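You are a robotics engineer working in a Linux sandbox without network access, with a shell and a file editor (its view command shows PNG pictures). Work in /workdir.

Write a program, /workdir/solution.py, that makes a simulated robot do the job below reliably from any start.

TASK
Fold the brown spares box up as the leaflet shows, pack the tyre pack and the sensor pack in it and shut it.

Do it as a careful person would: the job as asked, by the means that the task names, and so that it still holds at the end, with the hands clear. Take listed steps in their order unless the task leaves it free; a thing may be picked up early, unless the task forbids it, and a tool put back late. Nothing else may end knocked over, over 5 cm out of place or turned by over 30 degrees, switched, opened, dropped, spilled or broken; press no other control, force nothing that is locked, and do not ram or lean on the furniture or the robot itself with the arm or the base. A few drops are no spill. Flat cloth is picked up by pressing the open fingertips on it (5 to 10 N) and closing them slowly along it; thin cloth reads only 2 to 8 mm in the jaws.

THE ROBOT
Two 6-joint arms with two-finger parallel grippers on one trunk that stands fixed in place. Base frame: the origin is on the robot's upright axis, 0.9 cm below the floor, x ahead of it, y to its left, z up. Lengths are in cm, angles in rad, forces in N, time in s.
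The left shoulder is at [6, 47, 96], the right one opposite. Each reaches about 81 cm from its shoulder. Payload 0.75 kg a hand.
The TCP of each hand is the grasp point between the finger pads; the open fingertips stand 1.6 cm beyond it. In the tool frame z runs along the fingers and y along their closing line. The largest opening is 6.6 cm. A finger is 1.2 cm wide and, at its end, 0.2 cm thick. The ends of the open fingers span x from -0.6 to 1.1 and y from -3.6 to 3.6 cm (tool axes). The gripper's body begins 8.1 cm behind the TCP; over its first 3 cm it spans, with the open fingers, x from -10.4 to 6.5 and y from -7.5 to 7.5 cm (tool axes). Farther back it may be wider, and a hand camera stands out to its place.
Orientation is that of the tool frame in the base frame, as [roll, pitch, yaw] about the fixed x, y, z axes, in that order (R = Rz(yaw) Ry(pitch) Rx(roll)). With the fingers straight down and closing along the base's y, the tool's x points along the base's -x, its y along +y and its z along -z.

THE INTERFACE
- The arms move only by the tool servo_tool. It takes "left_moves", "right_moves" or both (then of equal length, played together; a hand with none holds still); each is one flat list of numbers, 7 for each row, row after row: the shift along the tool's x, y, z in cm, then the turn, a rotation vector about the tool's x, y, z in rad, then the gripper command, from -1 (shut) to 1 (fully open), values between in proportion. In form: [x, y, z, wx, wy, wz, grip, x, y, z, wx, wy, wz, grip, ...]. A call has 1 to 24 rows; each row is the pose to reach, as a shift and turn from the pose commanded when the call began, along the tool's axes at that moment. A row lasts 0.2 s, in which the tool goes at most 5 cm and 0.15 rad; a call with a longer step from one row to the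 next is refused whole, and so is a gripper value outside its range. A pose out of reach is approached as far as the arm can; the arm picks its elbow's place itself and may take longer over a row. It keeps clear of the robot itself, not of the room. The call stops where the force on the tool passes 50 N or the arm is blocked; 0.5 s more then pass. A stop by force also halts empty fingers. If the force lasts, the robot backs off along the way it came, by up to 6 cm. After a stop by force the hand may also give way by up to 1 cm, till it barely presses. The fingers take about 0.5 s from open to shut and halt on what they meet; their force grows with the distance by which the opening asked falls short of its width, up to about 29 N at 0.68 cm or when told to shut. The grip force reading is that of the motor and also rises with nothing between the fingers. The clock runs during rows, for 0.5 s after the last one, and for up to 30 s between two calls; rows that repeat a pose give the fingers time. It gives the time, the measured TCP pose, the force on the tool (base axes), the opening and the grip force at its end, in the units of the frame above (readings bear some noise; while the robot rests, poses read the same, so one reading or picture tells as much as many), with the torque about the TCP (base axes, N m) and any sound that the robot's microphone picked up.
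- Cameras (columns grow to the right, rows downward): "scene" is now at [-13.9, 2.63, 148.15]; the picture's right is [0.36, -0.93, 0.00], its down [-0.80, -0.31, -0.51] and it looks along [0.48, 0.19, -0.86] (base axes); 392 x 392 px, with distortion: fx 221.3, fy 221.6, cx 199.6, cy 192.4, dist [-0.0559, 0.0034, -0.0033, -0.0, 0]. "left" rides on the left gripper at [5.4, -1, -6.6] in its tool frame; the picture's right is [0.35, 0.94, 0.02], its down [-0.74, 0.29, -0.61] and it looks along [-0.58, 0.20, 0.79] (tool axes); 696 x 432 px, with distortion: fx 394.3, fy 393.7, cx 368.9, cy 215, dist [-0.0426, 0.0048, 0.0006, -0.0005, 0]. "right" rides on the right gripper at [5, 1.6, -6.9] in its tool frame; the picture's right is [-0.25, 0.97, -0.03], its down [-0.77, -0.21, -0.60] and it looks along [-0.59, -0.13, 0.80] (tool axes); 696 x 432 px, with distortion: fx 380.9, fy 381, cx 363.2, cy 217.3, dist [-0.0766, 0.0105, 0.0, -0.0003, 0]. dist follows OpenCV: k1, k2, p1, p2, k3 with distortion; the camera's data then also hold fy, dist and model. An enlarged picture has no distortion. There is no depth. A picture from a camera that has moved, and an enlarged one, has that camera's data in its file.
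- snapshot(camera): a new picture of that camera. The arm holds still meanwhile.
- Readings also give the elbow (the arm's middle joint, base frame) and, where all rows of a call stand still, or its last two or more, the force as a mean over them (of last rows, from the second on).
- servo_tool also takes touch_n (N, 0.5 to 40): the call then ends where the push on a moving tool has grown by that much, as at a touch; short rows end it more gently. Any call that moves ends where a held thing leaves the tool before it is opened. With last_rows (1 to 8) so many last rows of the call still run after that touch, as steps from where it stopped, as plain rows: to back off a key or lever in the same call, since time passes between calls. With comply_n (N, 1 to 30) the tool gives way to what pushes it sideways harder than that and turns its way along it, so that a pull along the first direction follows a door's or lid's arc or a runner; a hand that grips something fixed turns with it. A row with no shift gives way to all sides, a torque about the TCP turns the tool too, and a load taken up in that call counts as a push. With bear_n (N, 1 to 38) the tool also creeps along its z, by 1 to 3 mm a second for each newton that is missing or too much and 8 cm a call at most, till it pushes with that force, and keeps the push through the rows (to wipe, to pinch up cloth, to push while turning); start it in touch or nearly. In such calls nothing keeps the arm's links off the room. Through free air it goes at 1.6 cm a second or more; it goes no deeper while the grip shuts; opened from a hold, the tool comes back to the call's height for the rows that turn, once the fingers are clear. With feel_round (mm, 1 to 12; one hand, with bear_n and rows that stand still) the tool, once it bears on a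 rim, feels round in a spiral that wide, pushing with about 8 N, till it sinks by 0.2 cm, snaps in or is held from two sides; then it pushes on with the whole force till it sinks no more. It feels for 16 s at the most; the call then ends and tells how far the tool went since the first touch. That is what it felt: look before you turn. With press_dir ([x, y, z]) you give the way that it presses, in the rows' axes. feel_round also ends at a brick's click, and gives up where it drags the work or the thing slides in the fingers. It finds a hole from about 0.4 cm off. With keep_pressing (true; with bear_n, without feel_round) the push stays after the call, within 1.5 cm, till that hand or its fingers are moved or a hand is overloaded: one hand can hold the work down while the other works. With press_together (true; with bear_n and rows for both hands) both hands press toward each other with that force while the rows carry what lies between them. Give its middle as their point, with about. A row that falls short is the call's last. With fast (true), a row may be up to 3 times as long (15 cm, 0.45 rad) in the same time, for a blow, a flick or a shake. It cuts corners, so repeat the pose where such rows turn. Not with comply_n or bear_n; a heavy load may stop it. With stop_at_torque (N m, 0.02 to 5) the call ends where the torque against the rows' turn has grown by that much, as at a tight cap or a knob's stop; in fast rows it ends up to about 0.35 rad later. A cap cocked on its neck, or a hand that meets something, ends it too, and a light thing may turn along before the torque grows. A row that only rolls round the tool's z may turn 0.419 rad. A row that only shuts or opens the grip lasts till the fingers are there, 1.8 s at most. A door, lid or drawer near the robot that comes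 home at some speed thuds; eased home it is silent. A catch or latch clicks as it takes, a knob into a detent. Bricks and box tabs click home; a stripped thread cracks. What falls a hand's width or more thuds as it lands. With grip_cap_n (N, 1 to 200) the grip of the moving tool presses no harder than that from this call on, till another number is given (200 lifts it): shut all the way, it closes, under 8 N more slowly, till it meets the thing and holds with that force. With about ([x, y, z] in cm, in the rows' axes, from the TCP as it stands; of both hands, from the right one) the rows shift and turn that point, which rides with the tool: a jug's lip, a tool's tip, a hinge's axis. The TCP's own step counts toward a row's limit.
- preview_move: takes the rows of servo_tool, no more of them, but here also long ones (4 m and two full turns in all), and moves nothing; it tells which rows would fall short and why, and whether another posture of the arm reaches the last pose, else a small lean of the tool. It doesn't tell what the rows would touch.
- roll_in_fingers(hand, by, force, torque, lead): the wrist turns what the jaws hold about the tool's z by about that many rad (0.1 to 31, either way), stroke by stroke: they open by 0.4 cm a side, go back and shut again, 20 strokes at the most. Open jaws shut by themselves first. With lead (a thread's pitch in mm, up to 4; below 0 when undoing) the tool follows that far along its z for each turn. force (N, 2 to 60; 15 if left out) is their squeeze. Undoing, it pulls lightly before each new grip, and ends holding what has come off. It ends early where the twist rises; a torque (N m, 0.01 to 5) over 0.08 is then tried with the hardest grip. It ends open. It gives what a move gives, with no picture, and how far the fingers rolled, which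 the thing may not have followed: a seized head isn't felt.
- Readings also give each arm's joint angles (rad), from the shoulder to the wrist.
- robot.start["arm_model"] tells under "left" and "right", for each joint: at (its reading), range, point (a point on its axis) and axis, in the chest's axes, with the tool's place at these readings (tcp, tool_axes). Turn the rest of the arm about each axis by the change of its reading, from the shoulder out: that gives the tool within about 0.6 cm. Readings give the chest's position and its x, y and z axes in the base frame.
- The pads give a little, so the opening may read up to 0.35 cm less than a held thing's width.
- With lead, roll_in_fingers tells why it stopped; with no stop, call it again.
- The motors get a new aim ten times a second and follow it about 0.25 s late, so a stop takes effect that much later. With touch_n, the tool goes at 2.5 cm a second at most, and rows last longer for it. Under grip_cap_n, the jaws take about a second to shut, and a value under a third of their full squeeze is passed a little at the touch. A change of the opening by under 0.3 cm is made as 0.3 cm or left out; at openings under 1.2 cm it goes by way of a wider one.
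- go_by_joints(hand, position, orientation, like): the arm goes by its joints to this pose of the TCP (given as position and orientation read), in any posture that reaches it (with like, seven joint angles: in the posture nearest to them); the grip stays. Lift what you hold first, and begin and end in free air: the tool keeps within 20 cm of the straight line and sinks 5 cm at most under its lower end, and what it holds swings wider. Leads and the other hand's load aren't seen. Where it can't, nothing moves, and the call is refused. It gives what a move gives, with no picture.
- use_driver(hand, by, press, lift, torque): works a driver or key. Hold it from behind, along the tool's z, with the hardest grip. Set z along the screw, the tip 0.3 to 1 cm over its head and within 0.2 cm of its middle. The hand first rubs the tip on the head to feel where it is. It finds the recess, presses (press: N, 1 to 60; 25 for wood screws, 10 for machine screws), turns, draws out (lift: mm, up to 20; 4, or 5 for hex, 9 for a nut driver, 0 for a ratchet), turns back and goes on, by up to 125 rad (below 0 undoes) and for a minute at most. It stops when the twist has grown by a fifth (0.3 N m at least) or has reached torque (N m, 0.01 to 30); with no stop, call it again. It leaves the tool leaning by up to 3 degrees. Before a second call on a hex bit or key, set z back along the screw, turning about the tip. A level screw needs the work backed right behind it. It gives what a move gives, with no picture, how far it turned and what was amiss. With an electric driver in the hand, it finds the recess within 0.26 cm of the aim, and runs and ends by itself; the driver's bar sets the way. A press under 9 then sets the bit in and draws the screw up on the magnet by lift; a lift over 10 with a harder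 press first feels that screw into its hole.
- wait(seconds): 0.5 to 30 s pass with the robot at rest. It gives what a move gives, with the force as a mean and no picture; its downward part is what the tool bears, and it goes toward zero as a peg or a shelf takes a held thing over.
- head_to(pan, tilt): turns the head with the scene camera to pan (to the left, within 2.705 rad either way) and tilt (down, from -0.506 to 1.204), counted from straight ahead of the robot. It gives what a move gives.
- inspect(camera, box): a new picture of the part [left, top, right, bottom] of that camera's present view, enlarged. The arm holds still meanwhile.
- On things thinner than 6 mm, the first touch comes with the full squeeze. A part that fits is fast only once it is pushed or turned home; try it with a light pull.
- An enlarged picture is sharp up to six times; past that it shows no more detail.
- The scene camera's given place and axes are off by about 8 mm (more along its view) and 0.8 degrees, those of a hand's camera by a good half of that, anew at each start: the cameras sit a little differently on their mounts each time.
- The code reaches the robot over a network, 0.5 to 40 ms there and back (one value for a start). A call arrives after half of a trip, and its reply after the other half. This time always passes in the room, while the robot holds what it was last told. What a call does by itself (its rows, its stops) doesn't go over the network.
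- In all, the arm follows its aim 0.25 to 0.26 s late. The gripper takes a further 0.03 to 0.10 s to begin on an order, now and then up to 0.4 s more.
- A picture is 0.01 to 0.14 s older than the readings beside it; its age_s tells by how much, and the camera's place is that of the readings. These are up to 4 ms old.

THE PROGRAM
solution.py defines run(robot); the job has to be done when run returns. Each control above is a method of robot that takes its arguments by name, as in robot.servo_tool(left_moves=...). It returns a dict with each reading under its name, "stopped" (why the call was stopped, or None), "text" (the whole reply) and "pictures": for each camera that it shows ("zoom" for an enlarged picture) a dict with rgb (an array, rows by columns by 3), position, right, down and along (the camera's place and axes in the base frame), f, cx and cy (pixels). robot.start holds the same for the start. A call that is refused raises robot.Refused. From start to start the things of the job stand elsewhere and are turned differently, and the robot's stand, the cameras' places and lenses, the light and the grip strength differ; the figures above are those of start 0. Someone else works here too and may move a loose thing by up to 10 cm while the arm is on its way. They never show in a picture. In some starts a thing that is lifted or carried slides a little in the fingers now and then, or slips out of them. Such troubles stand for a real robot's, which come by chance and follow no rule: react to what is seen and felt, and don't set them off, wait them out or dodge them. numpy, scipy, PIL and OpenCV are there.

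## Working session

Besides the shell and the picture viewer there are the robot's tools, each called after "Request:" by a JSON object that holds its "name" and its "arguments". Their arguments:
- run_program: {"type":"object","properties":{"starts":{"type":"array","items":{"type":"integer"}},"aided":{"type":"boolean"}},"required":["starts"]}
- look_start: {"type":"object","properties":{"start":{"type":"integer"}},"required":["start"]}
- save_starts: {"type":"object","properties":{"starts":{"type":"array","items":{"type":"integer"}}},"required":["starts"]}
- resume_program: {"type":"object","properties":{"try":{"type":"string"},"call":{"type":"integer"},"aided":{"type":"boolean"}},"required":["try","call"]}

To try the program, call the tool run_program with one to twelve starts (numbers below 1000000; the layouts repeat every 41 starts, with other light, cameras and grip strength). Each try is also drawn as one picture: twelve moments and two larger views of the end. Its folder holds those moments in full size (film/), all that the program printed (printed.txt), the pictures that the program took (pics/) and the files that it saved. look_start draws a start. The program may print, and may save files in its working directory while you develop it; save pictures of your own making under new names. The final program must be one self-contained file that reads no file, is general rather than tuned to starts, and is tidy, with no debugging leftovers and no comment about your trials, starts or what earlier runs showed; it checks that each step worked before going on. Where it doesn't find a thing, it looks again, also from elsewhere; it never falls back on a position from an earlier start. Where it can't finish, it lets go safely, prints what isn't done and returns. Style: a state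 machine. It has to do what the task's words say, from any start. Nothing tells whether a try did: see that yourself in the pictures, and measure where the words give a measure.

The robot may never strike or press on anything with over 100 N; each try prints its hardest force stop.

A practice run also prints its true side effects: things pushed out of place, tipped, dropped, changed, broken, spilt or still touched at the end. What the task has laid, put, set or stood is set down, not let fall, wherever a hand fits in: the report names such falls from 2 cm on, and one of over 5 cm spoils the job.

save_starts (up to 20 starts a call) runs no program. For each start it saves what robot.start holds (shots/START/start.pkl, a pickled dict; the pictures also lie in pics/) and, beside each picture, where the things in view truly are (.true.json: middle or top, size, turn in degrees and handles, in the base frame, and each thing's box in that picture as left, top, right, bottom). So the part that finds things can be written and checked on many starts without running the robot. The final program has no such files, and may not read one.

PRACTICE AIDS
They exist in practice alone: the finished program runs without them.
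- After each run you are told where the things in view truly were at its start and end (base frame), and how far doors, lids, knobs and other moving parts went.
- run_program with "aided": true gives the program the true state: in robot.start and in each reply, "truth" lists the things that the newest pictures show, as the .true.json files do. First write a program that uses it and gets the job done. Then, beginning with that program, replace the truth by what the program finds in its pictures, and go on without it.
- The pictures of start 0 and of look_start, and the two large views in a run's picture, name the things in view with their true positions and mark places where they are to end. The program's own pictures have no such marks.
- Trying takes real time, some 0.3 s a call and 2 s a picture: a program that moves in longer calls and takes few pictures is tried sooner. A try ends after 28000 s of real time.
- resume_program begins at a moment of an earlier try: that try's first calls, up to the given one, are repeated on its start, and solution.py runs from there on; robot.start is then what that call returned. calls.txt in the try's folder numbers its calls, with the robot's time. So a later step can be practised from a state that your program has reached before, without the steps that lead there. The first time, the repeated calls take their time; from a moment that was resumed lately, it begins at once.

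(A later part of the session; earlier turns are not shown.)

```bash
cd /workdir; cat src/h_scripts*
```

```text
# ---------------------------------------------------------------- the hand work, in the box frame

HOVER = 10.0
UNMOVED = Check('check_box_unmoved')
TWIST_GRIPS = ((90, 0), (90, -12), (-90, 24))


def finger(point, R, opening, toward, push=(0, 0, 0)):
    """The key pose that has the finger on the `toward` side of the jaws at this point."""
    return Key(vec(*point) - np.sign(R[:, 1] @ toward) * R[:, 1] * opening / 2, R, opening, vec(*push))


def frontward(angle):
    return vec(0, -cosd(angle), sind(angle))


def backward(angle):
    return vec(0, cosd(angle), sind(angle))


def come_down(hand, key):
    """To a key pose from above, the last bit slowly; its push begins once the hand is there."""
    return [Fly(hand, key.raised_to(HOVER)),
            move(hand, key.raised_to(key.p[2] + 1.3), stride=2, still_rows=0),
            move(hand, key.opened(key.opening), key, stride=0.6)]


def go_up(hand, key):
    return [move(hand, key.opened(key.opening), key.raised_to(HOVER), stride=2)]


def hold_key(hand, across, along, tilt, force, heading=80, opening=0.0):
    """Fingertips that press the card onto the table."""
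    R = attitude(-heading * SIDE[hand], tilt)
    return Key(vec(across, along, CARD + tip_drop(R)), R, opening, -force * EZ)


def braced(hand, keys, hold, **manner):
    """A move whose level push the other hand meets, so that the card under it doesn't slide."""
    keys = list(keys)
    return Move({hand: keys, OTHER[hand]: [hold.pushing(*-0.6 * key.push[:2], hold.push[2])
                                           for key in keys]}, **manner)


def sprung_back(angle):
    """About where a fresh crease comes to rest after it was folded this far."""
    return 0.58 * (angle - 15)


def lid_scripts(angles, top=50, dwell=4, first_lift=28, force=7):
    """Raises the lid by the flap's edge, where the long lever lets a finger's friction suffice.

    With the lid raised, the jaws can get round every other panel.
    """
    length = LID_LENGTH + FLAP_WIDTH

    def at(point, lean, push=(0, 0, 0)):
        return finger(vec(0, LID_HINGE, 0) + point, attitude(0, 0, -lean), FULL_OPENING, EY, push)

    def beyond(gap, height, lean=9, push=(0, 0, 0)):
        return at((0, length + gap, height), lean, push)

    def on_edge(angle):
        return at((length - 0.015 * angle) * backward(angle) + 0.05 * EZ, 9 - 0.8 * angle,
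                  -force * backward(angle))

    def under_edge(angle):
        below = min(1.4, length * sind(angle) - 0.3)
        return at(length * backward(angle) - below * vec(0, 0.36, 1), 20, (0, -1.5, 0.5))

    now = angles['lid']
    if now < 4.5:
        now, down = sprung_back(first_lift), (0, 0, -7)
        start = beyond(0.6, HOVER)
        approach = [move('left', beyond(0.6, 1), stride=2, still_rows=0),
                    move('left', beyond(0.5, 0.05), beyond(0.5, 0.05, push=down), stride=0.3)]
        lift = [*(beyond(0, 0.05, push=(0, -part * force, -6)) for part in (0.4, 0.8, 1.2, 1.2)),
                *map(on_edge, np.linspace(0, first_lift, 15)), beyond(1, 10, 0), beyond(1, 3, 20)]
    else:
        start, approach, lift = beyond(1.5, HOVER + 3, 20), [], [beyond(1.5, HOVER, 20)]
    for tilt in (30, 40):
        hold = hold_key('right', 0, 11.3, tilt, 20, 90)
        yield [*come_down('right', hold), Fly('left', start), UNMOVED, *approach,
               braced('left', lift, hold, stride=1),
               move('left', beyond(1, max(length * sind(now) - 2, 0.4), 20),
                    *map(under_edge, np.linspace(now - 2, top, 12)), dwell=dwell),
               move('left', *map(under_edge, np.linspace(top, sprung_back(top), 4)),
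                    beyond(2, 6, 20), beyond(2, HOVER + 3), stride=2),
               *go_up('right', hold)]


def about_lid_crease(angle):
    return Frame.hinged(vec(0, LID_HINGE, CARD / 2), EX, angle)


def see_saw(angles):
    """How far the rest of the box tips up, against its weight, when the raised lid is pressed flat."""
    return max(angles['lid'] - 5, 0)


def press_lid(hand, hold, lid):
    """The steps that press the raised lid flat, and those that let it up again."""
    arc = [replace(hold.opened(hold.opening), p=about_lid_crease(angle)(hold.p))
           for angle in np.linspace(lid + 12, 0, 7)]
    return ([Fly(hand, arc[0].raised_to(HOVER + 2)), UNMOVED, move(hand, *arc, hold)],
            [move(hand, *arc[::-1], arc[0].raised_to(HOVER + 2))])


def twist_moves(hand, s, hinge, along, now, raised, slope, roll, slant, top=70):
    """Breaks a crease that runs along v: the jaws take the panel's end by its faces and turn it.

    The panel stands off the table by the angle `now` about the lid's crease, and is first taken
    up to `raised`. The fingers point down by `slope`, and in toward the crease by `slant`.
    """
    e = SIDE[hand]

    def at(lift, fold, opening, back=0.0):
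        R = turn(EX, e * (slope - lift)) @ attitude(-e * (90 + s * slant), 90) @ turn(EZ, s * e * roll)
        key = Key(vec(s * (hinge + 2.5), along + e * back, CARD / 2), R, opening).placed(
            about_lid_crease(e * lift) @ Frame.hinged(vec(s * hinge, 0, CARD / 2), -s * EY, fold))
        return key.raised_to(max(key.p[2], 0.6 + 0.45 * opening))

    rest = sprung_back(top)
    return [Fly(hand, at(now, 0, 0, 6).raised_to(HOVER + 4)),
            move(hand, at(now, 0, 5, 6), at(now, 0, 5, 5), at(now, 0, 5), at(raised, 0, 3)),
            move(hand, at(raised, 0, 1.3), at(raised, 0, 0), still_rows=3),
            move(hand, *(at(raised, fold, 0) for fold in np.linspace(0, top, 6)), dwell=2),
            move(hand, at(raised, (top + rest) / 2, 0), at(raised, rest, 0), at(raised, rest, 3),
                 at(now, rest, 3), at(now, rest, 3, 6), at(now, rest, 3, 6).raised_to(HOVER + 4), swing=7)]


def crease_moves(hand, hold, s, hinge, along, twist, tilt, width, now, top, dwell):
    """Folds a raised panel over a crease that runs along v, with the pad of the outer finger."""
    h = SIDE[hand]
    R = attitude(-h * (90 - s * twist), tilt, -s * h * (5 + twist / 4))

    def at(out, up, inward=0.0, lift=0.0):
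        return finger((s * (hinge + out), along, up + tip_drop(R)), R, FULL_OPENING, s * EX,
                      (-s * inward, 0, lift))

    def on_face(angle, push):
        out, up = vec(cosd(angle), sind(angle)) * (width if angle < 90 else width - 1.35)
        up = max(0.25 + up - 0.15 * cosd(angle) - 1.35 * (angle < 90), 0.3)
        return at(out + 0.15 * sind(angle), up, push * sind(max(angle, 90)), push * cosd(max(angle, 60)))

    def beside(angle):
        return at(width * cosd(angle) + 2.2, max(width * sind(angle) - 1.35, 0.4))

    rest = sprung_back(top)
    return [Fly(hand, beside(now).raised_to(HOVER + 3)),
            move(hand, beside(now).raised_to(HOVER), beside(now)),
            braced(hand, (on_face(angle, 3.5 + 3 * (angle > 130)) for angle in np.linspace(now - 3, top, 20)),
                   hold, dwell=dwell),
            move(hand, *(on_face(angle, 2) for angle in np.linspace(top, rest, 5)),
                 beside(rest), beside(rest).raised_to(HOVER))]


def side_twist_scripts(side, angles):
    down, up = press_lid('left', hold_key('left', 0, 20, 15, 18, 90, 5), angles['lid'])
    for roll, slant in TWIST_GRIPS:
        yield [*down, *twist_moves('right', ACROSS[side], HALF_BASE, -11.5, see_saw(angles), 22, 30,
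                                   roll, slant), *up]


def side_scripts(side, angles, top=152, dwell=12):
    s = ACROSS[side]
    for twist, tilt, hand in itertools.product((0, 12, 24), (33, 42), ('right', 'left')):
        hold = hold_key(OTHER[hand], -4 * s, -1.5 * SIDE[hand], 32, 21, 90)
        yield [*come_down(OTHER[hand], hold), UNMOVED,
               *crease_moves(hand, hold, s, HALF_BASE, 2.5 * SIDE[hand], twist, tilt, SIDE_HEIGHT,
                             angles[f'{side} side'], top, dwell),
               *go_up(OTHER[hand], hold)]


def wing_twist_scripts(side, angles):
    for roll, slant in TWIST_GRIPS:
        yield held_by_front(twist_moves('left', ACROSS[side], HALF_LID, 26, angles['lid'], 28, 36,
                                        roll, slant))


def wing_scripts(side, angles, top=158, dwell=8):
    s = ACROSS[side]
    for twist, (tilt, hold_tilt) in itertools.product((0, 12, 24), ((32, 31), (24, 40))):
        hold = hold_key('right', -4 * s, 17, hold_tilt, 22)
        down, up = press_lid('right', hold, angles['lid'])
        yield [*down, *crease_moves('left', hold, s, HALF_LID, 22, twist, tilt, WING_WIDTH,
                                    angles[f'{side} wing'], top, dwell), *up]


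def flap_scripts(angles, top=112, dwell=0.5):
    """Clamps the flap by its faces and turns it over."""
    def clamping(lid, fold, opening=0.0, back=0.0):
        return Key(on_lid(0, lid, LID_LENGTH) + (1.6 + back) * backward(lid + fold),
                   attitude(0, 0, max(lid + fold, 36) - 90), opening)

    lid, now, rest = angles['lid'], angles['flap'], sprung_back(top)
    yield held_by_front([
        Fly('left', clamping(lid, now, 0, 6).raised_to(HOVER + 7)),
        move('left', clamping(lid, now, 4, 6), clamping(lid, now, 4, 5), clamping(lid, now, 4)),
        move('left', clamping(22, now + 14, 1.3), clamping(22, now + 14), still_rows=3),
        move('left', *(clamping(22, fold) for fold in np.linspace(now + 14, top, 8)), dwell=dwell),
        move('left', clamping(22, (top + rest) / 2), clamping(22, rest), *[clamping(22, rest, 3)] * 3,
             clamping(22, rest, 3, 7))])


def ear_scripts(side, end, angles, top=150, dwell=8):
    """A finger swings an ear in, round the standing side's end.

    It leans so that its tip always leads: a push higher up would tip the side and jam the ear.
    """
    s, e, side_angle = ACROSS[side], ALONG[end], angles[f'{side} side']
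    hand = 'left' if end == 'back' else 'right'
    inward = vec(-s * sind(side_angle), 0, cosd(side_angle))
    hinge = vec(s * (HALF_BASE + cosd(side_angle)), e * EAR_HINGE, 0.2 + sind(side_angle))
    start = min(angles[f'{side} {end} ear'], 75) - 12
    for twist, (tilt, hold_tilt) in itertools.product((0, 12, 24), ((35, 34), (41, 41))):
        def at(angle, gap, opening, force=0.0):
            behind = sind(angle) * e * EY - cosd(angle) * inward
            lead = np.interp(angle, (50, 100, 125, 150), (8 + twist / 4, 0, -12, -27))
            return finger(hinge + 5 * (cosd(angle) * e * EY + sind(angle) * inward) + gap * behind,
                          attitude(-e * (90 - s * twist), tilt, -s * e * lead), opening, s * EX,
                          -force * behind)

        hold, first = hold_key(OTHER[hand], 0, -2.8 * e, hold_tilt, 15), at(start, 0.8, 5)
        yield [*come_down(OTHER[hand], hold), Fly(hand, first.raised_to(HOVER)), UNMOVED,
               move(hand, first.raised_to(8), first.raised_to(7), first, still_rows=0),
               move(hand, *(at(angle, 0.4, np.interp(angle, (60, 90, 105, 125), (5, 2.5, 2.5, 0)), 1.2)
                            for angle in np.linspace(start, top, 16)), dwell=dwell),
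               move(hand, *(at(angle, 0.8, 0) for angle in np.linspace(top - 10, 60, 6)),
                    at(60, 1, 0).raised_to(HOVER)),
               *go_up(OTHER[hand], hold)]


def on_front(wall, top_crease, inner_crease, reach, gap=0.0):
    """A point on the inner wall, `gap` off its outer face, for these angles of the front's creases."""
    inner = wall + top_crease + inner_crease
    return (vec(0, -HALF_BASE, CARD / 2) + WALL_HEIGHT * frontward(wall)
            + WALL_TOP * frontward(wall + top_crease) + reach * frontward(inner)
            + gap * frontward(inner - 90))


def on_front_wall(wall, reach, gap=0.0):
    return vec(0, -HALF_BASE, CARD / 2) + reach * frontward(wall) + gap * frontward(wall - 90)


def front_finger(point, push=(0, 0, 0), lean=8, opening=FULL_OPENING):
    """Jaws that close along v, with the finger nearer the front at this point."""
    return finger(point, attitude(0, 0, lean), opening, -EY, push)


def spanning(front, back, push=(0, 0, 0)):
    """Jaws that close along v, with a fingertip at each of two points."""
    span = vec(*back) - front
    return front_finger(front, push, bearing(span[1:]), norm(span))


def front_scripts(angles, wall_top=72, top=118):
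    """Clamps the inner wall and the wall top in the jaws, and breaks the two creases below them."""
    def clamping(tip, wall, fold, opening=0.0, back=0.0):
        return Key(on_front_wall(wall, WALL_HEIGHT) + (0.2 + back) * frontward(wall + fold),
                   attitude(0, 0, 90 - max(wall + fold, 30 - tip)), opening).placed(about_lid_crease(-tip))

    down, up = press_lid('left', hold_key('left', 0, 20, 20, 20, 90, 5), angles['lid'])
    tip, wall, fold = see_saw(angles), angles['front wall'], angles['wall top'] + angles['inner wall']
    outside = clamping(tip, wall, fold, 5, 9)
    yield [*down, Fly('right', outside.raised_to(outside.p[2] + 5)),
           move('right', outside, clamping(tip, wall, fold, 5, 3), clamping(18, wall, fold, 3.5)),
           move('right', *(clamping(18, wall + 4, fold + 8, opening) for opening in (1.3, 0)), still_rows=3),
           move('right', *(clamping(*station) for station in
                           np.linspace((16, wall + 10, fold + 25), (6, wall_top, 52), 10)), dwell=4),
           move('right', *(clamping(*station) for station in
                           np.linspace((6, wall_top, 52), (6, 12, top), 8)), dwell=4),
           move('right', clamping(8, 20, 90), clamping(10, 28, 62), *[clamping(10, 28, 62, 3)] * 3,
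                clamping(10, 28, 62, 3, 9)),
           *up]


def roll_scripts(angles):
    """Stands the front wall up with one finger and rolls the inner wall over with the other."""
    def wedge(point, lean, push=(0, 0, 0)):
        return front_finger(point, push, lean, 0)

    def raising(angle, lean, opening, reach):
        return front_finger(on_front_wall(angle, reach, 0.25), 4 * frontward(angle + 90), lean, opening)

    def rolling(angle, along, push, reach=2.8):
        top_crease = min(0.9 * angle, 88)
        return spanning((0, along, 2.7), on_front(87, top_crease, angle - top_crease, reach, 0.2),
                        (0, *push))

    pinch = wedge((0, -8.3, 1.2), -3)
    keys = [rolling(75, -9.1, (3, -0.5)), rolling(103, -9.1, (2, -2)), rolling(50, -9.05, (4, 0)),
            rolling(75, -9.1, (3, -0.5)), rolling(90, -9.1, (3, -1.5)),
            rolling(105, -9.1, (2, -2), 3), rolling(120, -9.2, (1.5, -2.5), 3.2),
            spanning((0, -9.2, 2.5), (0, -5.2, 2.7), (0, 1, -3)),
            spanning((0, -9.3, 1.6), (0, -5.9, 1.3), (0, 1, -4)),
            spanning((0, -9.2, 1.4), (0, -6.8, 1.2), (0, 0, -2)),
            spanning((0, -9.1, 1.3), (0, -7.6, 1.2)), pinch]
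    moves = [
        Fly('right', wedge((0, -20, HOVER), 42)), UNMOVED,
        move('right', wedge((0, -19, 8), 42), wedge((0, -17, 2), 42)),
        move('right', wedge((0, -16, 0.9), 42), wedge((0, -13.8, 0.8), 42, (0, 1, 1))),
        move('right', *(wedge(on_front_wall(angle, 5.05 - 0.03 * angle), 39.5 + 0.22 * angle,
                              3 * frontward(angle + 90)) for angle in range(16, 67, 10))),
        move('right', *(raising(66, 54, opening, 3) for opening in range(1, 6))),
        move('right', raising(76, 54, 5, 2.8), raising(85, 52, 5, 2.6)),
        *(move('right', key) for key in keys),
        *locking()]
    for tilt in (40, 44):
        hold = hold_key('left', 0, 2.3, tilt, 22)
        yield [*come_down('left', hold), *moves, *go_up('left', hold)]


def astride_front(height, opening, tilt=0):
    return Key(vec(0, -8.3, height), attitude(0, tilt), opening)


def locking(grip=10, force=26):
    """Pinches the rolled wall together, then slides down it to seat the tabs in their slots."""
    high, down = astride_front(2.6, 0), (0, 0, -force)
    return [move('right', astride_front(1.2, 0), still_rows=4),
            move('right', astride_front(1.2, 1.8), astride_front(2.6, 1.8)),
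            move('right', high, still_rows=6, grip=grip),
            move('right', high.pushing(*down), astride_front(1.5, 0).pushing(*down), stride=0.3, grip=grip),
            move('right', high, astride_front(2.6, 3), still_rows=3, grip=grip),
            move('right', astride_front(HOVER, 3), stride=2)]


def lock_scripts(angles):
    yield [Fly('right', astride_front(HOVER, 5)), UNMOVED,
           move('right', astride_front(HOVER, 5), astride_front(1.2, 5)),
           move('right', *(astride_front(1.2, opening) for opening in (4, 3, 2, 1))), *locking()]


def take_front(height, tilt=0):
    return [Fly('right', astride_front(HOVER, 3.5, tilt)), UNMOVED,
            move('right', astride_front(HOVER, 3.5, tilt), astride_front(height, 3.5, tilt)),
            move('right', astride_front(height, 0, tilt), still_rows=3), Check('check_wall_held')]


def leave_front(key):
    return [move('right', key, *[key.opened(3)] * 3, key.opened(3).raised_to(HOVER), stride=2)]


def held_by_front(moves):
    hold = astride_front(2, 0)
    return [*take_front(2), move('right', hold.pushing(0, 3, -10)), *moves, *leave_front(hold)]


def on_lid(wall, lid, reach, inside=0.0, across=0.0):
    """A point `reach` along the lid and `inside` off its middle, for the back wall's and lid's angles."""
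    return (vec(across, HALF_BASE, CARD / 2) + WALL_HEIGHT * backward(wall)
            + reach * backward(wall + lid) + inside * backward(wall + lid + 90))


def from_behind(point, tilt, opening=0.0):
    return Key(vec(*point), attitude(-90, tilt), opening)


def back_wall_scripts(angles, dwell=10):
    """Reaches under the lid and stands the back wall upright, to crease it."""
    def under(wall, reach, tilt, bend=0):
        return from_behind(on_lid(wall, lid + bend, reach, -0.4), tilt)

    lid = angles['lid']
    way_up = [under(wall, reach, tilt) for wall, reach, tilt in (
        (0, 12, 54), (8, 10, 64), (18, 8, 75), (30, 7, 85), (44, 6, 88), (56, 6, 88), (66, 6, 85),
        (76, 6, 80), (86, 6, 80), (94, 6, 80))]
    yield held_by_front([
        Fly('left', from_behind((0, 40, 17), 40)),
        move('left', from_behind((0, 37, 8), 42), from_behind((0, 33, 1.2), 46),
             from_behind((0, 28, 1.2), 46), stride=2.5),
        move('left', *way_up, under(90, 6, 80, 16), stride=2, swing=7, dwell=dwell),
        move('left', under(90, 6, 84), under(76, 6, 84), under(62, 6, 88), under(44, 6, 88),
             from_behind((0, 23, 8.5), 85), from_behind((0, 31, 12), 70),
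             from_behind((0, 33, 20), 45), stride=2, swing=7)])


def shut_scripts(angles):
    """One hand brings the lid over; the other, astride the flap's crease, tucks the flap in."""
    def pushing_lid(wall, lid, tilt):
        return from_behind(on_lid(wall, max(lid, min(angles['lid'], 40)), 7.1 + lid / 80, -0.35), tilt)

    def on_top(lid):
        return on_lid(90, lid, 12.8, -0.15)

    def tucking(lid, flap, push=(0, 0, 0), above=0.0):
        on_flap = (on_lid(90, lid, LID_LENGTH) + 2.7 * backward(90 + lid + flap)
                   + 0.15 * backward(lid + flap))
        return spanning(on_flap + above * EZ, on_top(lid) + above * EZ, push)

    def from_front(along, height, tilt, opening, heading=90):
        return Key(vec(0, along, height), attitude(heading, tilt), opening)

    back_stop = from_behind((0, 9, 4.3), 65, 6)
    home = spanning((0, -10.2, 5.7), on_top(89.5), (0, 0, -3))
    yield [
        Fly('right', from_front(-14, HOVER, 45, 0)), Fly('left', from_behind((0, 34, 20), 45)), UNMOVED,
        move('right', from_front(-11, 4.3, 65, 6), from_front(-9, 4.3, 65, 6), stride=2.5, swing=7),
        move('left', from_behind((0, 32, 12), 70), from_behind((0, 23, 8.5), 85),
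             *(pushing_lid(*station) for station in
               ((40, 0, 88), (55, 5, 88), (65, 8, 86), (75, 11, 84), (85, 14, 80))), stride=2, swing=7),
        move('left', *(pushing_lid(90, lid, np.interp(lid, (0, 50, 90), (80, 70, 46)))
                       for lid in (20, 30, 40, 50, 56, 62))),
        move('right', from_front(-13, 5, 60, 5.6), from_front(-14, 16, 25, 5.6, 60),
             tucking(60, 55, above=3.5), stride=2.5, swing=7),
        move('right', tucking(60, 55), tucking(65, 55), tucking(69, 55, (0, 0, -1))),
        move('left', from_behind((0, 4, 11), 65), from_behind((0, 12, 10), 65, 5),
             from_behind((0, 11, 4.3), 65, 6), back_stop),
        Move({'right': [tucking(69, 70, (0, 1, -1)), tucking(69, 85, (0, 1, -1)),
                        tucking(69, 104, (0, 2.5, -1))], 'left': [back_stop.pushing(0, -2, 0)]}),
        *(move('right', tucking(lid, 103, (0, 2.5, -1))) for lid in (73, 76, 78.5)),
        move('right', spanning((0, -9.3, 6.6), on_top(79.5), (0, 0, -2)),
             spanning((0, -10, 6.3), on_top(85), (0, 0, -3)), home, dwell=5),
        move('left', from_behind((0, 13, 5), 65, 6), from_behind((0, 16, HOVER), 55, 6)),
        *go_up('right', home)]


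# ---------------------------------------------------------------- moving things, in the base frame

PACK_GRIP = 6
PACK_SEATS = {'sensor pack': 3.4, 'tyre pack': -2.9}


def way_between(start, end, count):
    change = start.change_to(end)
    return [start.nudged(part * change) for part in np.linspace(0, 1, count)]


def slide_script(presses, way, check):
    """Fingertips press on a thing and slide it along a way; the presses are in the thing's frame."""
    def dragging(key):
        keys = [key.placed(place) for place in way]
        travel = keys[-1].p - keys[0].p
        return [k.pushing(*(k.push + 0.4 * norm(k.push) * travel / max(norm(travel), 2))) for k in keys]

    down = [step for hand, key in presses.items() for step in come_down(hand, key)]
    up = [step for hand, key in presses.items() for step in go_up(hand, key)]
    return [*placed(down, way[0]), *check,
            Move({hand: dragging(key) for hand, key in presses.items()}, stride=1, swing=2),
            *placed(up, way[-1])]


def blank_slide_scripts(box, goal):
    way = way_between(box.place, goal, 6)
    flat_front = box.angles['wall top'] + box.angles['inner wall'] + box.angles['front wall'] < 10
    for along, tilt, lid_along, heading in itertools.product(
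            (0, -11, -17) if flat_front else (0,), (28, 42), (20, 12), (70, 100, 40)):
        yield slide_script({'left': hold_key('left', 0, lid_along, 25, 7, heading),
                            'right': hold_key('right', 0, along, tilt, 7)}, way, [UNMOVED])


def one_hand_slide_scripts(box, goal):
    """Brings the blank toward the goal without turning it, which would take both hands."""
    for part, heading, tilt in itertools.product((0.7, 0.4), (70, 100, 40), (15, 35)):
        part_way = Frame(box.place.p + part * (goal.p - box.place.p), box.place.R)
        press = hold_key('left', 0, 6, tilt, 9, heading, FULL_OPENING)
        yield slide_script({'left': press}, way_between(box.place, part_way, 4), [UNMOVED])


def tray_slide_scripts(box, goal):
    for tilt in (0, 15, -15):
        hold = astride_front(3, 0, tilt)
        yield [*placed(take_front(3, tilt), box.place),
               move('right', *map(hold.placed, way_between(box.place, goal, 6)), stride=1, swing=2),
               *placed(leave_front(hold), goal)]


def pack_slide_scripts(pack, spot):
    for hand, tilt, aside in itertools.product(('right', 'left'), (12, 28, 38, 45, 52), (0, 20, -20)):
        R = attitude(bearing(pack.place.p - shoulder(hand)) + aside, tilt)
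        press = Key(vec(0, 0, PACK_HEIGHT + tip_drop(R)), R, 2.5, -10 * EZ)
        script = slide_script({hand: press}, way_between(Frame(pack.place.p, BASE.R),
                                                         Frame(spot, BASE.R), 4), [])
        over = press.raised_to(5).placed(Frame(pack.place.p, BASE.R))
        yield [script[0], move(hand, over, stride=2), Check('check_pack_unmoved'), *script[1:]]


def packing_scripts(pack, seat):
    """Takes a pack across its width, carries it low and sets it down on its seat in the box."""
    for tilt, taken, laid in ((22, 0, 90), (22, 180, 90), (10, 0, 90), (10, 180, 90),
                              (0, 0, -90), (0, 180, -90)):
        def on_table(height, opening=0.0):
            return Key(vec(0, 0, height), attitude(taken, tilt), opening).placed(pack.place)

        def in_box(height, opening=0.0):
            return Key(vec(0, 0, height), attitude(laid, tilt), opening).placed(seat)

        loose = pack.size[1] + 1
        yield [Fly('right', on_table(HOVER)), move('right', on_table(4.5, FULL_OPENING), stride=2),
               Check('check_pack_unmoved'), move('right', on_table(0.55, FULL_OPENING), stride=1),
               move('right', on_table(0.55), still_rows=7, grip=PACK_GRIP), Check('check_pack_held'),
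               move('right', on_table(2), stride=1, grip=PACK_GRIP, carrying=True),
               move('right', on_table(7.4), in_box(7.4), stride=3, swing=8, grip=PACK_GRIP, carrying=True),
               move('right', in_box(0.85), grip=PACK_GRIP, carrying=True),
               move('right', *[in_box(0.85, loose)] * 3, in_box(HOVER, loose), stride=2)]
```

```bash
cd /workdir; cat src/i_plan*
```

```text
# ---------------------------------------------------------------- where to work

COMFORT = 2.5
SHIFT_COST = 6.0
IMPOSSIBLE = 100.0


@dataclass(frozen=True)
class Fold:
    """A stage of the folding: its scripts, best first, and the crease angles that it leaves."""
    scripts: object
    leaves: dict


def folds_in_order():
    folds = {'lid': Fold(lid_scripts, {'lid': 23})}
    for side in ('far', 'near'):
        folds[f'{side} side twist'] = Fold(partial(side_twist_scripts, side), {f'{side} side': 32})
    for side in ('far', 'near'):
        folds[f'{side} side'] = Fold(partial(side_scripts, side), {f'{side} side': 87})
    for end, side in itertools.product(('back', 'front'), ACROSS):
        folds[f'{side} {end} ear'] = Fold(partial(ear_scripts, side, end), {f'{side} {end} ear': 88})
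    folds['front'] = Fold(front_scripts, {'front wall': 25, 'wall top': 62, 'lid': 18})
    folds['roll'] = Fold(roll_scripts, {'front wall': 90, 'wall top': 81, 'inner wall': 99})
    folds['lock'] = Fold(lock_scripts, {'wall top': 81, 'inner wall': 99})
    for side in ACROSS:
        folds[f'{side} wing twist'] = Fold(partial(wing_twist_scripts, side), {f'{side} wing': 32})
    for side in ACROSS:
        folds[f'{side} wing'] = Fold(partial(wing_scripts, side), {f'{side} wing': 93})
    folds['flap'] = Fold(flap_scripts, {'flap': 58})
    folds['back wall'] = Fold(back_wall_scripts, {'back wall': 45})
    folds['shut'] = Fold(shut_scripts, {'back wall': 90, 'lid': 90, 'flap': 88})
    return folds


FOLDS = folds_in_order()


def script_margin(script, room, places):
    """How many cm a script has to spare with its frame at each of the places."""
    origins, turns = stacked(places)
    margin = np.full(len(places), np.inf)
    for hand in SIDE:
        keys = {tuple(np.round(np.r_[key.p / (0.7, 2, 2), 6 * key.R[:, 2]])): key
                for key in keys_of(script, hand)}
        if keys:
            tips, R = stacked(keys.values())
            margin = np.minimum(margin, room.hand_margin(
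                hand, origins[:, None] + tips @ np.swapaxes(turns, 1, 2), turns[:, None] @ R))
    return margin


def unease(margin):
    return np.clip(COMFORT - margin, 0, 20) ** 2 + IMPOSSIBLE * (margin < 0)


def script_costs(scripts, room, places):
    return np.array([unease(script_margin(script, room, places)) + 0.25 * rank
                     for rank, script in enumerate(scripts)])


def best_script(scripts, room, place=BASE):
    """The script that suits the place best, in the base frame, or None if none can be done."""
    scripts = list(scripts)
    costs = script_costs(scripts, room, [place])[:, 0]
    return placed(scripts[costs.argmin()], place) if costs.min() < IMPOSSIBLE else None


def table_used(box, script):
    """Points in the box frame where the card or the fingers come low enough to meet a pack."""
    tips = [key.p + side * key.R[:, 1] * key.opening / 2
            for hand in SIDE for key in keys_of(script, hand) for side in (1, -1)]
    points = np.r_[box.rims()[0], tips]
    return points[points[:, 2] < PACK_HEIGHT + 1.5]


class Planner:
    """Chooses places for the box where the arms reach and the leaflet and the platform are clear."""

    def __init__(self, room):
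        self.room = room
        self.places = [Frame.level(x, y, room.height, yaw) for x, y, yaw in itertools.product(
            np.arange(30, 47, 1.25), np.arange(-16, 13, 2), np.arange(-24, 25, 6))]
        self.shapes, self.areas, self.scripts, box = {}, {}, {}, Box(BASE)
        for name, fold in FOLDS.items():
            self.shapes[name], self.scripts[name] = box.rims()[0][::8], list(fold.scripts(box.angles))
            self.areas[name] = hull_of(table_used(box, self.scripts[name][0]))
            box = box.folded(fold.leaves)
        self.costs = {name: self.cost(name, self.places) for name in FOLDS}

    def cost(self, name, places):
        origins, turns = stacked(places)

        def placed(points):
            return origins[:, None] + points @ np.swapaxes(turns, 1, 2)

        resting = placed(np.array(list(itertools.product((-8, 8), (-14, 28), (0,)))))
        fits = np.minimum(self.room.off_leaflet(placed(self.shapes[name])).min(1) - 1,
                          depth_inside(self.room.table, resting).min(1) + 3)
        return script_costs(self.scripts[name], self.room, places).min(0) + unease(fits)

    def place_for(self, names, box, packs):
        """Where the box should lie for the first of these folds, with few shifts for all of them."""
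        origins, turns = stacked(self.places + [box.place])
        total = np.zeros(len(origins))
        for name in reversed(names):
            total = (np.r_[self.costs[name], self.cost(name, [box.place])]
                     + np.minimum(total, total.min() + SHIFT_COST))
        for pack in packs:
            local = np.einsum('ni,nij->nj', pack.place.p - origins, turns)
            total += np.clip(depth_inside(self.areas[names[0]], local) + 7, 0, 20) ** 0.3
        total[:-1] += SHIFT_COST + 0.05 * vec(*map(box.place.distance, self.places))
        for index in np.argsort(total):
            if index == len(self.places) or self.can_slide(box, self.places[index]):
                return (self.places + [box.place])[index]

    def can_slide(self, box, goal):
        shape = box.place.local(box.rims()[0][::4])
        gaps = [self.room.off_leaflet(place(shape)).min() for place in way_between(box.place, goal, 8)]
        return min(gaps) >= min(gaps[0], 2) - 0.1

    def area_for(self, name, places):
        """The outline on the table that a fold needs free, with the box at all of these places."""
        outline = np.c_[self.areas[name], np.zeros(len(self.areas[name]))]
        return hull_of(np.concatenate([place(outline) for place in places]))

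    def spot_for(self, pack, others, area, box_area):
        """A near spot for a pack: out of the area, in easy reach, and with a free way to it."""
        room, start = self.room, pack.place.p
        spots = level_grid((27, 62), (-56, 5), room.height, 1).reshape(-1, 3)
        corners = spots[:, None] + pack.corners()[::2] - start
        ways = start + np.linspace(0.1, 1, 10)[:, None, None] * (spots - start)

        def short_of(needed, distance):
            return np.maximum(needed - distance, 0)

        cost = (0.1 * norm(spots - start)
                + 3 * short_of(4, -depth_inside(area, corners).max(1))
                + 3 * short_of(5, depth_inside(room.table, spots))
                + 5 * short_of(min(8, room.off_leaflet(start)), room.off_leaflet(ways).min(0))
                + 0.3 * short_of(5, -depth_inside(box_area, ways).max(0))
                + 0.4 * short_of(norm((spots - shoulder('right'))[:, :2]), 48))
        for other in others:
            cost += (short_of(11, norm(spots - other.place.p))
                     + 0.7 * short_of(9, norm(ways - other.place.p).min(0)))
        return spots[cost.argmin()]
```

```bash
cd /workdir; cat src/j_job*
```

```text
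# ---------------------------------------------------------------- the job

@dataclass
class Creasing:
    """How far and how long a kind of crease is overfolded, to rest between `least` and `aim`."""
    least: float
    aim: float
    top: float
    dwell: float

    def learn(self, rest):
        wanted = self.top + np.clip((self.aim - rest) / 0.7, -12, 16)
        self.top = min(wanted, 168)
        self.dwell = min(self.dwell + 2 * (wanted - self.top), 30)


SIDES = [f'{side} side' for side in ACROSS]
FRONT_EARS = [f'{side} front ear' for side in ACROSS]
BACK_EARS = [f'{side} back ear' for side in ACROSS]
WINGS = [f'{side} wing' for side in ACROSS]
FRONT = ['front wall', 'wall top', 'inner wall']
MOST_TRIES = {'survey': 3, 'calibrate': 3, 'look': 90, 'decide': 120, 'clear': 12, 'shift': 14, 'pack': 8,
              'recover': 14}
MOST_TRIES_PER_FOLD = 6
HEAD_TILT = 0.98


class Job:
    """The state machine. Each state is a method that does its part and returns the next state."""

    def __init__(self, robot):
        self.rig = Rig(robot)
        self.pan = self.box = self.planner = self.goal = self.fold_name = self.pack_name = None
        self.packs, self.unsure, self.tries = {}, [], Counter()
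        self.locked = False
        self.creasing = {'side': Creasing(82, 87, 150, 12), 'front ear': Creasing(76, 85, 146, 6),
                         'back ear': Creasing(87, 92, 153, 10), 'wing': Creasing(87, 93, 156, 8),
                         'flap': Creasing(48, 57, 110, 0.5)}

    def run(self):
        state = self.survey
        while state:
            try:
                self.count_try(state.__name__)
                state = state()
            except Trouble as trouble:
                print(f'{state.__name__}: {trouble}')
                state = self.recover
            except GiveUp as reason:
                state = self.give_up(reason)

    def count_try(self, state):
        name = self.fold_name if state == 'fold' else state
        self.tries[name] += 1
        if self.tries[name] > MOST_TRIES.get(name, MOST_TRIES_PER_FOLD):
            raise GiveUp(f'"{name}" was tried too often')

    # -- what is known

    def is_rolled(self):
        angles = self.box.angles
        return angles['front wall'] > 78 and angles['wall top'] + angles['inner wall'] > 155

    def is_folded(self, name):
        angles = self.box.angles
        if self.is_rolled() and name in (*SIDES, *FRONT_EARS, *FRONT, 'roll'):
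            return True
        if name in SIDES and any(angles[ear] > 30 for ear in carried_by(name)[1:]):
            return True
        if name in BACK_EARS and not self.is_folded('lock'):
            return angles[name] > 60
        if name == 'wall top':
            return angles['wall top'] + angles['inner wall'] > 45
        if self.creasing_of(name):
            return angles[name] >= self.creasing_of(name).least - 2 * max(self.tries[name] - 2, 0)
        return {'front wall': angles['front wall'] > (13 if self.is_folded('wall top') else 25),
                'roll': False,
                'lock': self.locked and self.is_rolled(),
                'lid': angles['back wall'] + angles['lid'] > 10,
                'back wall': angles['back wall'] > 34,
                'shut': angles['back wall'] > 80 and angles['back wall'] + angles['lid'] > 176}[name]

    def creasing_of(self, name):
        return self.creasing.get(name.removeprefix('near ').removeprefix('far '))

    def folds_left(self):
        return [name for name in FOLDS if not self.is_folded(name)]

    def is_packed(self, name):
        return (name in self.packs and
                abs(self.box.place.local(self.packs[name].corners())[:, :2]).max() < HALF_BASE - 1)

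    def packs_outside(self):
        return {name: pack for name, pack in self.packs.items()
                if abs(self.box.place.local(pack.place.p)[:2]).max() > HALF_BASE}

    def work_area(self):
        return self.planner.area_for(self.fold_name, way_between(self.box.place, self.goal, 5))

    # -- states

    def survey(self):
        """Finds the blank, the table and the leaflet, to a few cm."""
        rig, height = self.rig, PLATFORM_TOP - 9
        rig.park()
        self.pan = (0.1, 0.3, -0.05)[self.tries['survey'] - 1]
        rig.call('head_to', pan=self.pan, tilt=HEAD_TILT)
        blank = search_box(rig.look_around(), Box(Frame.level(42, 12, height, 0)), reach=32, swing=50)
        self.tie_scene_to(fit_box(rig.overview, blank)[0])
        return self.calibrate

    def calibrate(self):
        """Ties the arms and all three cameras to the blank, which also tells the table's height."""
        blank = calibrate_arms(self.rig, self.box)
        self.check_box_unmoved()
        self.tie_scene_to(blank)
        self.planner = Planner(self.rig.room)
        return self.look

    def look(self):
        """With the hands out of the way, measures the box and the packs."""
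        self.rig.park()
        self.see_box()
        if self.box.angles['back wall'] + self.box.angles['lid'] < 100:
            self.see_packs()
        return self.decide

    def decide(self):
        folds = self.folds_left()
        if 'shut' not in folds:
            print('The box is folded, packed and shut.')
            return None
        self.fold_name, outside = folds[0], self.packs_outside()
        self.goal = self.planner.place_for(folds, self.box, outside.values())
        in_the_way = [name for name, pack in outside.items()
                      if depth_inside(self.work_area(), pack.corners()).max() > -1.5]
        if in_the_way:
            self.pack_name = min(in_the_way, key=lambda name: outside[name].place.p[1])
            return self.clear
        if self.goal is not self.box.place:
            return self.shift
        self.pack_name = next((name for name in PACK_SIZES if not self.is_packed(name)), None)
        return self.pack if self.fold_name == 'shut' and self.pack_name else self.fold

    def clear(self):
        """Slides a pack to where it is out of the way and easy to take."""
        others = self.packs_outside()
        pack = others.pop(self.pack_name, self.packs[self.pack_name])
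        spot = self.planner.spot_for(pack, others.values(), self.work_area(),
                                     self.planner.area_for(self.fold_name, [self.box.place]))
        self.play_best(pack_slide_scripts(pack, spot))
        return self.look

    def shift(self):
        """Slides the box to where both arms can work on it."""
        if self.is_rolled():
            self.play_best(tray_slide_scripts(self.box, self.goal))
        else:
            self.play_best(blank_slide_scripts(self.box, self.goal),
                           one_hand_slide_scripts(self.box, self.goal))
        return self.look

    def fold(self):
        name, angles, creasing = self.fold_name, self.box.angles, self.creasing_of(self.fold_name)
        manner = dict(now=angles[name], top=creasing.top, dwell=creasing.dwell) if creasing else {}
        if name.endswith('ear'):
            manner['side_angle'] = angles[PANELS[name].parent]
        if name in FRONT:
            manner['now'] = angles['front wall']
        if name == 'roll':
            self.rig.clicks = 0
        self.unsure = list(FOLDS[name].leaves)
        self.play_best(placed(script, self.box.place) for script in FOLDS[name].scripts(**manner))
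        self.locked = self.rig.clicks >= 2 or self.tries['lock'] >= 3
        self.box = self.box.folded(FOLDS[name].leaves)
        self.look()
        if creasing and self.box.angles[name] > 0.6 * creasing.aim:
            creasing.learn(self.box.angles[name])
        return self.decide

    def pack(self):
        if self.pack_name not in self.packs:
            raise GiveUp(f'the {self.pack_name} is nowhere to be seen')
        seat = self.box.place @ Frame.level(PACK_SEATS[self.pack_name], 0, 0, 0)
        script = best_script(packing_scripts(self.packs[self.pack_name], seat), self.rig.room)
        if script is None:
            return self.clear
        self.rig.play(script, self)
        self.packs[self.pack_name] = replace(self.packs[self.pack_name], place=seat)
        return self.look

    def recover(self):
        self.let_go()
        return self.look if self.planner else self.survey

    def give_up(self, reason):
        self.let_go()
        left = self.folds_left() + [name for name in PACK_SIZES if not self.is_packed(name)] \
            if self.planner else ['everything']
        print(f'Stopped, because {reason}. Not done: {", ".join(left)}.')

    # -- parts of the states

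    def play_best(self, *choices):
        for scripts in choices:
            script = best_script(scripts, self.rig.room)
            if script:
                return self.rig.play(script, self)
        raise Trouble('the hands have no room for the next step')

    def let_go(self):
        for hand in SIDE:
            if self.planner and not self.rig.is_parked(hand):
                with suppress(Trouble):
                    self.rig.back_off(hand)
        with suppress(Trouble):
            self.rig.park()

    def tie_scene_to(self, blank):
        """Corrects the scene camera so that it shows the flat blank at this place."""
        rig = self.rig
        picture = rig.look_at(blank.rims()[0], 5)
        given = picture.camera
        if locate_camera(picture, blank)[0] < 0.6:
            raise Trouble('the blank is not clear in the picture')
        rig.scene_error @= given.inverse() @ picture.camera
        rig.card_colours['scene'] = card_colour(picture, blank)
        self.box, rig.room = blank, find_room(rig.look_around(), blank)

    def see_box(self):
        rig = self.rig
        doubtful = {carried for name in self.unsure for carried in carried_by(name)}
        sure = [name for name in PANELS if name not in doubtful]
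        box, agreement = self.box, 0
        with suppress(Trouble):
            box, agreement = fit_box(rig.look_at(self.box.rims()[0], 3), self.box, sure)
        if agreement < 0.7:
            box = search_box(rig.look_around(), self.box, 40, 50, sure)
            picture = rig.look_at(box.rims()[0], 4)
            box, agreement = fit_box(picture, search_box(picture, box, 4, 4, sure), sure)
        if agreement < 0.4:
            raise Trouble('the box does not look as expected')
        self.box = box
        if self.unsure:
            self.see_angles()
        self.unsure = []

    def see_angles(self):
        pass

    def see_packs(self):
        """Looks for each pack where it was, then all over the table, then with the head turned."""
        rig = self.rig
        for name in PACK_SIZES:
            last = self.packs.pop(name, None)
            pack = last and self.pack_near(name, last.place.p) or self.pack_in_view(name)
            if pack is None:
                for aside in (-0.6, 0.6, 0):
                    rig.call('head_to', pan=self.pan + aside, tilt=HEAD_TILT)
                    rig.look_around()
                    pack = pack or self.pack_in_view(name, 60 * aside)
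            if pack:
                self.packs[name] = pack

    def pack_in_view(self, name, middle=-18):
        room = self.rig.room
        picture = self.rig.look_at(vec(44, middle, room.height)[None], 30)
        for patch in pack_patches(picture, name, self.rig.card_colours['scene']):
            spot = picture.on_level(patch, room.height + 1).mean(0)
            pack = depth_inside(room.table, spot) > -10 and self.pack_near(name, spot)
            if pack:
                return pack

    def pack_near(self, name, spot):
        picture = self.rig.look_at(spot[None], 11)
        for patch in pack_patches(picture, name, self.rig.card_colours['scene'])[:1]:
            if 2 < patch.min() and patch.max() < len(picture.rgb) - 3:
                return fit_pack(picture, patch, name, self.rig.room.height)

    # -- checks within scripts

    def check_box_unmoved(self):
        picture = self.rig.look_at(self.box.rims()[0], 3)
        self.rig.cover_arms(picture)
        box, agreement = fit_box(picture, self.box)
        if agreement < 0.45 or box.place.distance(self.box.place) > 0.6:
            raise Trouble('the box has moved')

    def check_pack_unmoved(self):
        hand = next(hand for hand in SIDE if not self.rig.is_parked(hand))
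        picture, pack = self.rig.look_from(hand)[0], self.packs[self.pack_name]
        patches = pack_patches(picture, self.pack_name, self.rig.card_colours[hand])
        spots = [picture.on_level(patch, pack.place.p[2] + PACK_HEIGHT) for patch in patches]
        if not spots or np.percentile(depth_inside(hull_of(pack.corners()), np.concatenate(spots)), 20) < -2:
            raise Trouble(f'the {self.pack_name} has moved')

    def check_pack_held(self):
        if abs(self.rig.tips('right').opening - self.packs[self.pack_name].size[1]) > 1:
            raise Trouble(f'the {self.pack_name} is not in the fingers')

    def check_wall_held(self):
        if not 0.4 < self.rig.tips('right').opening < 1.5:
            raise Trouble('the front wall is not in the fingers')


def run(robot):
    Job(robot).run()
```

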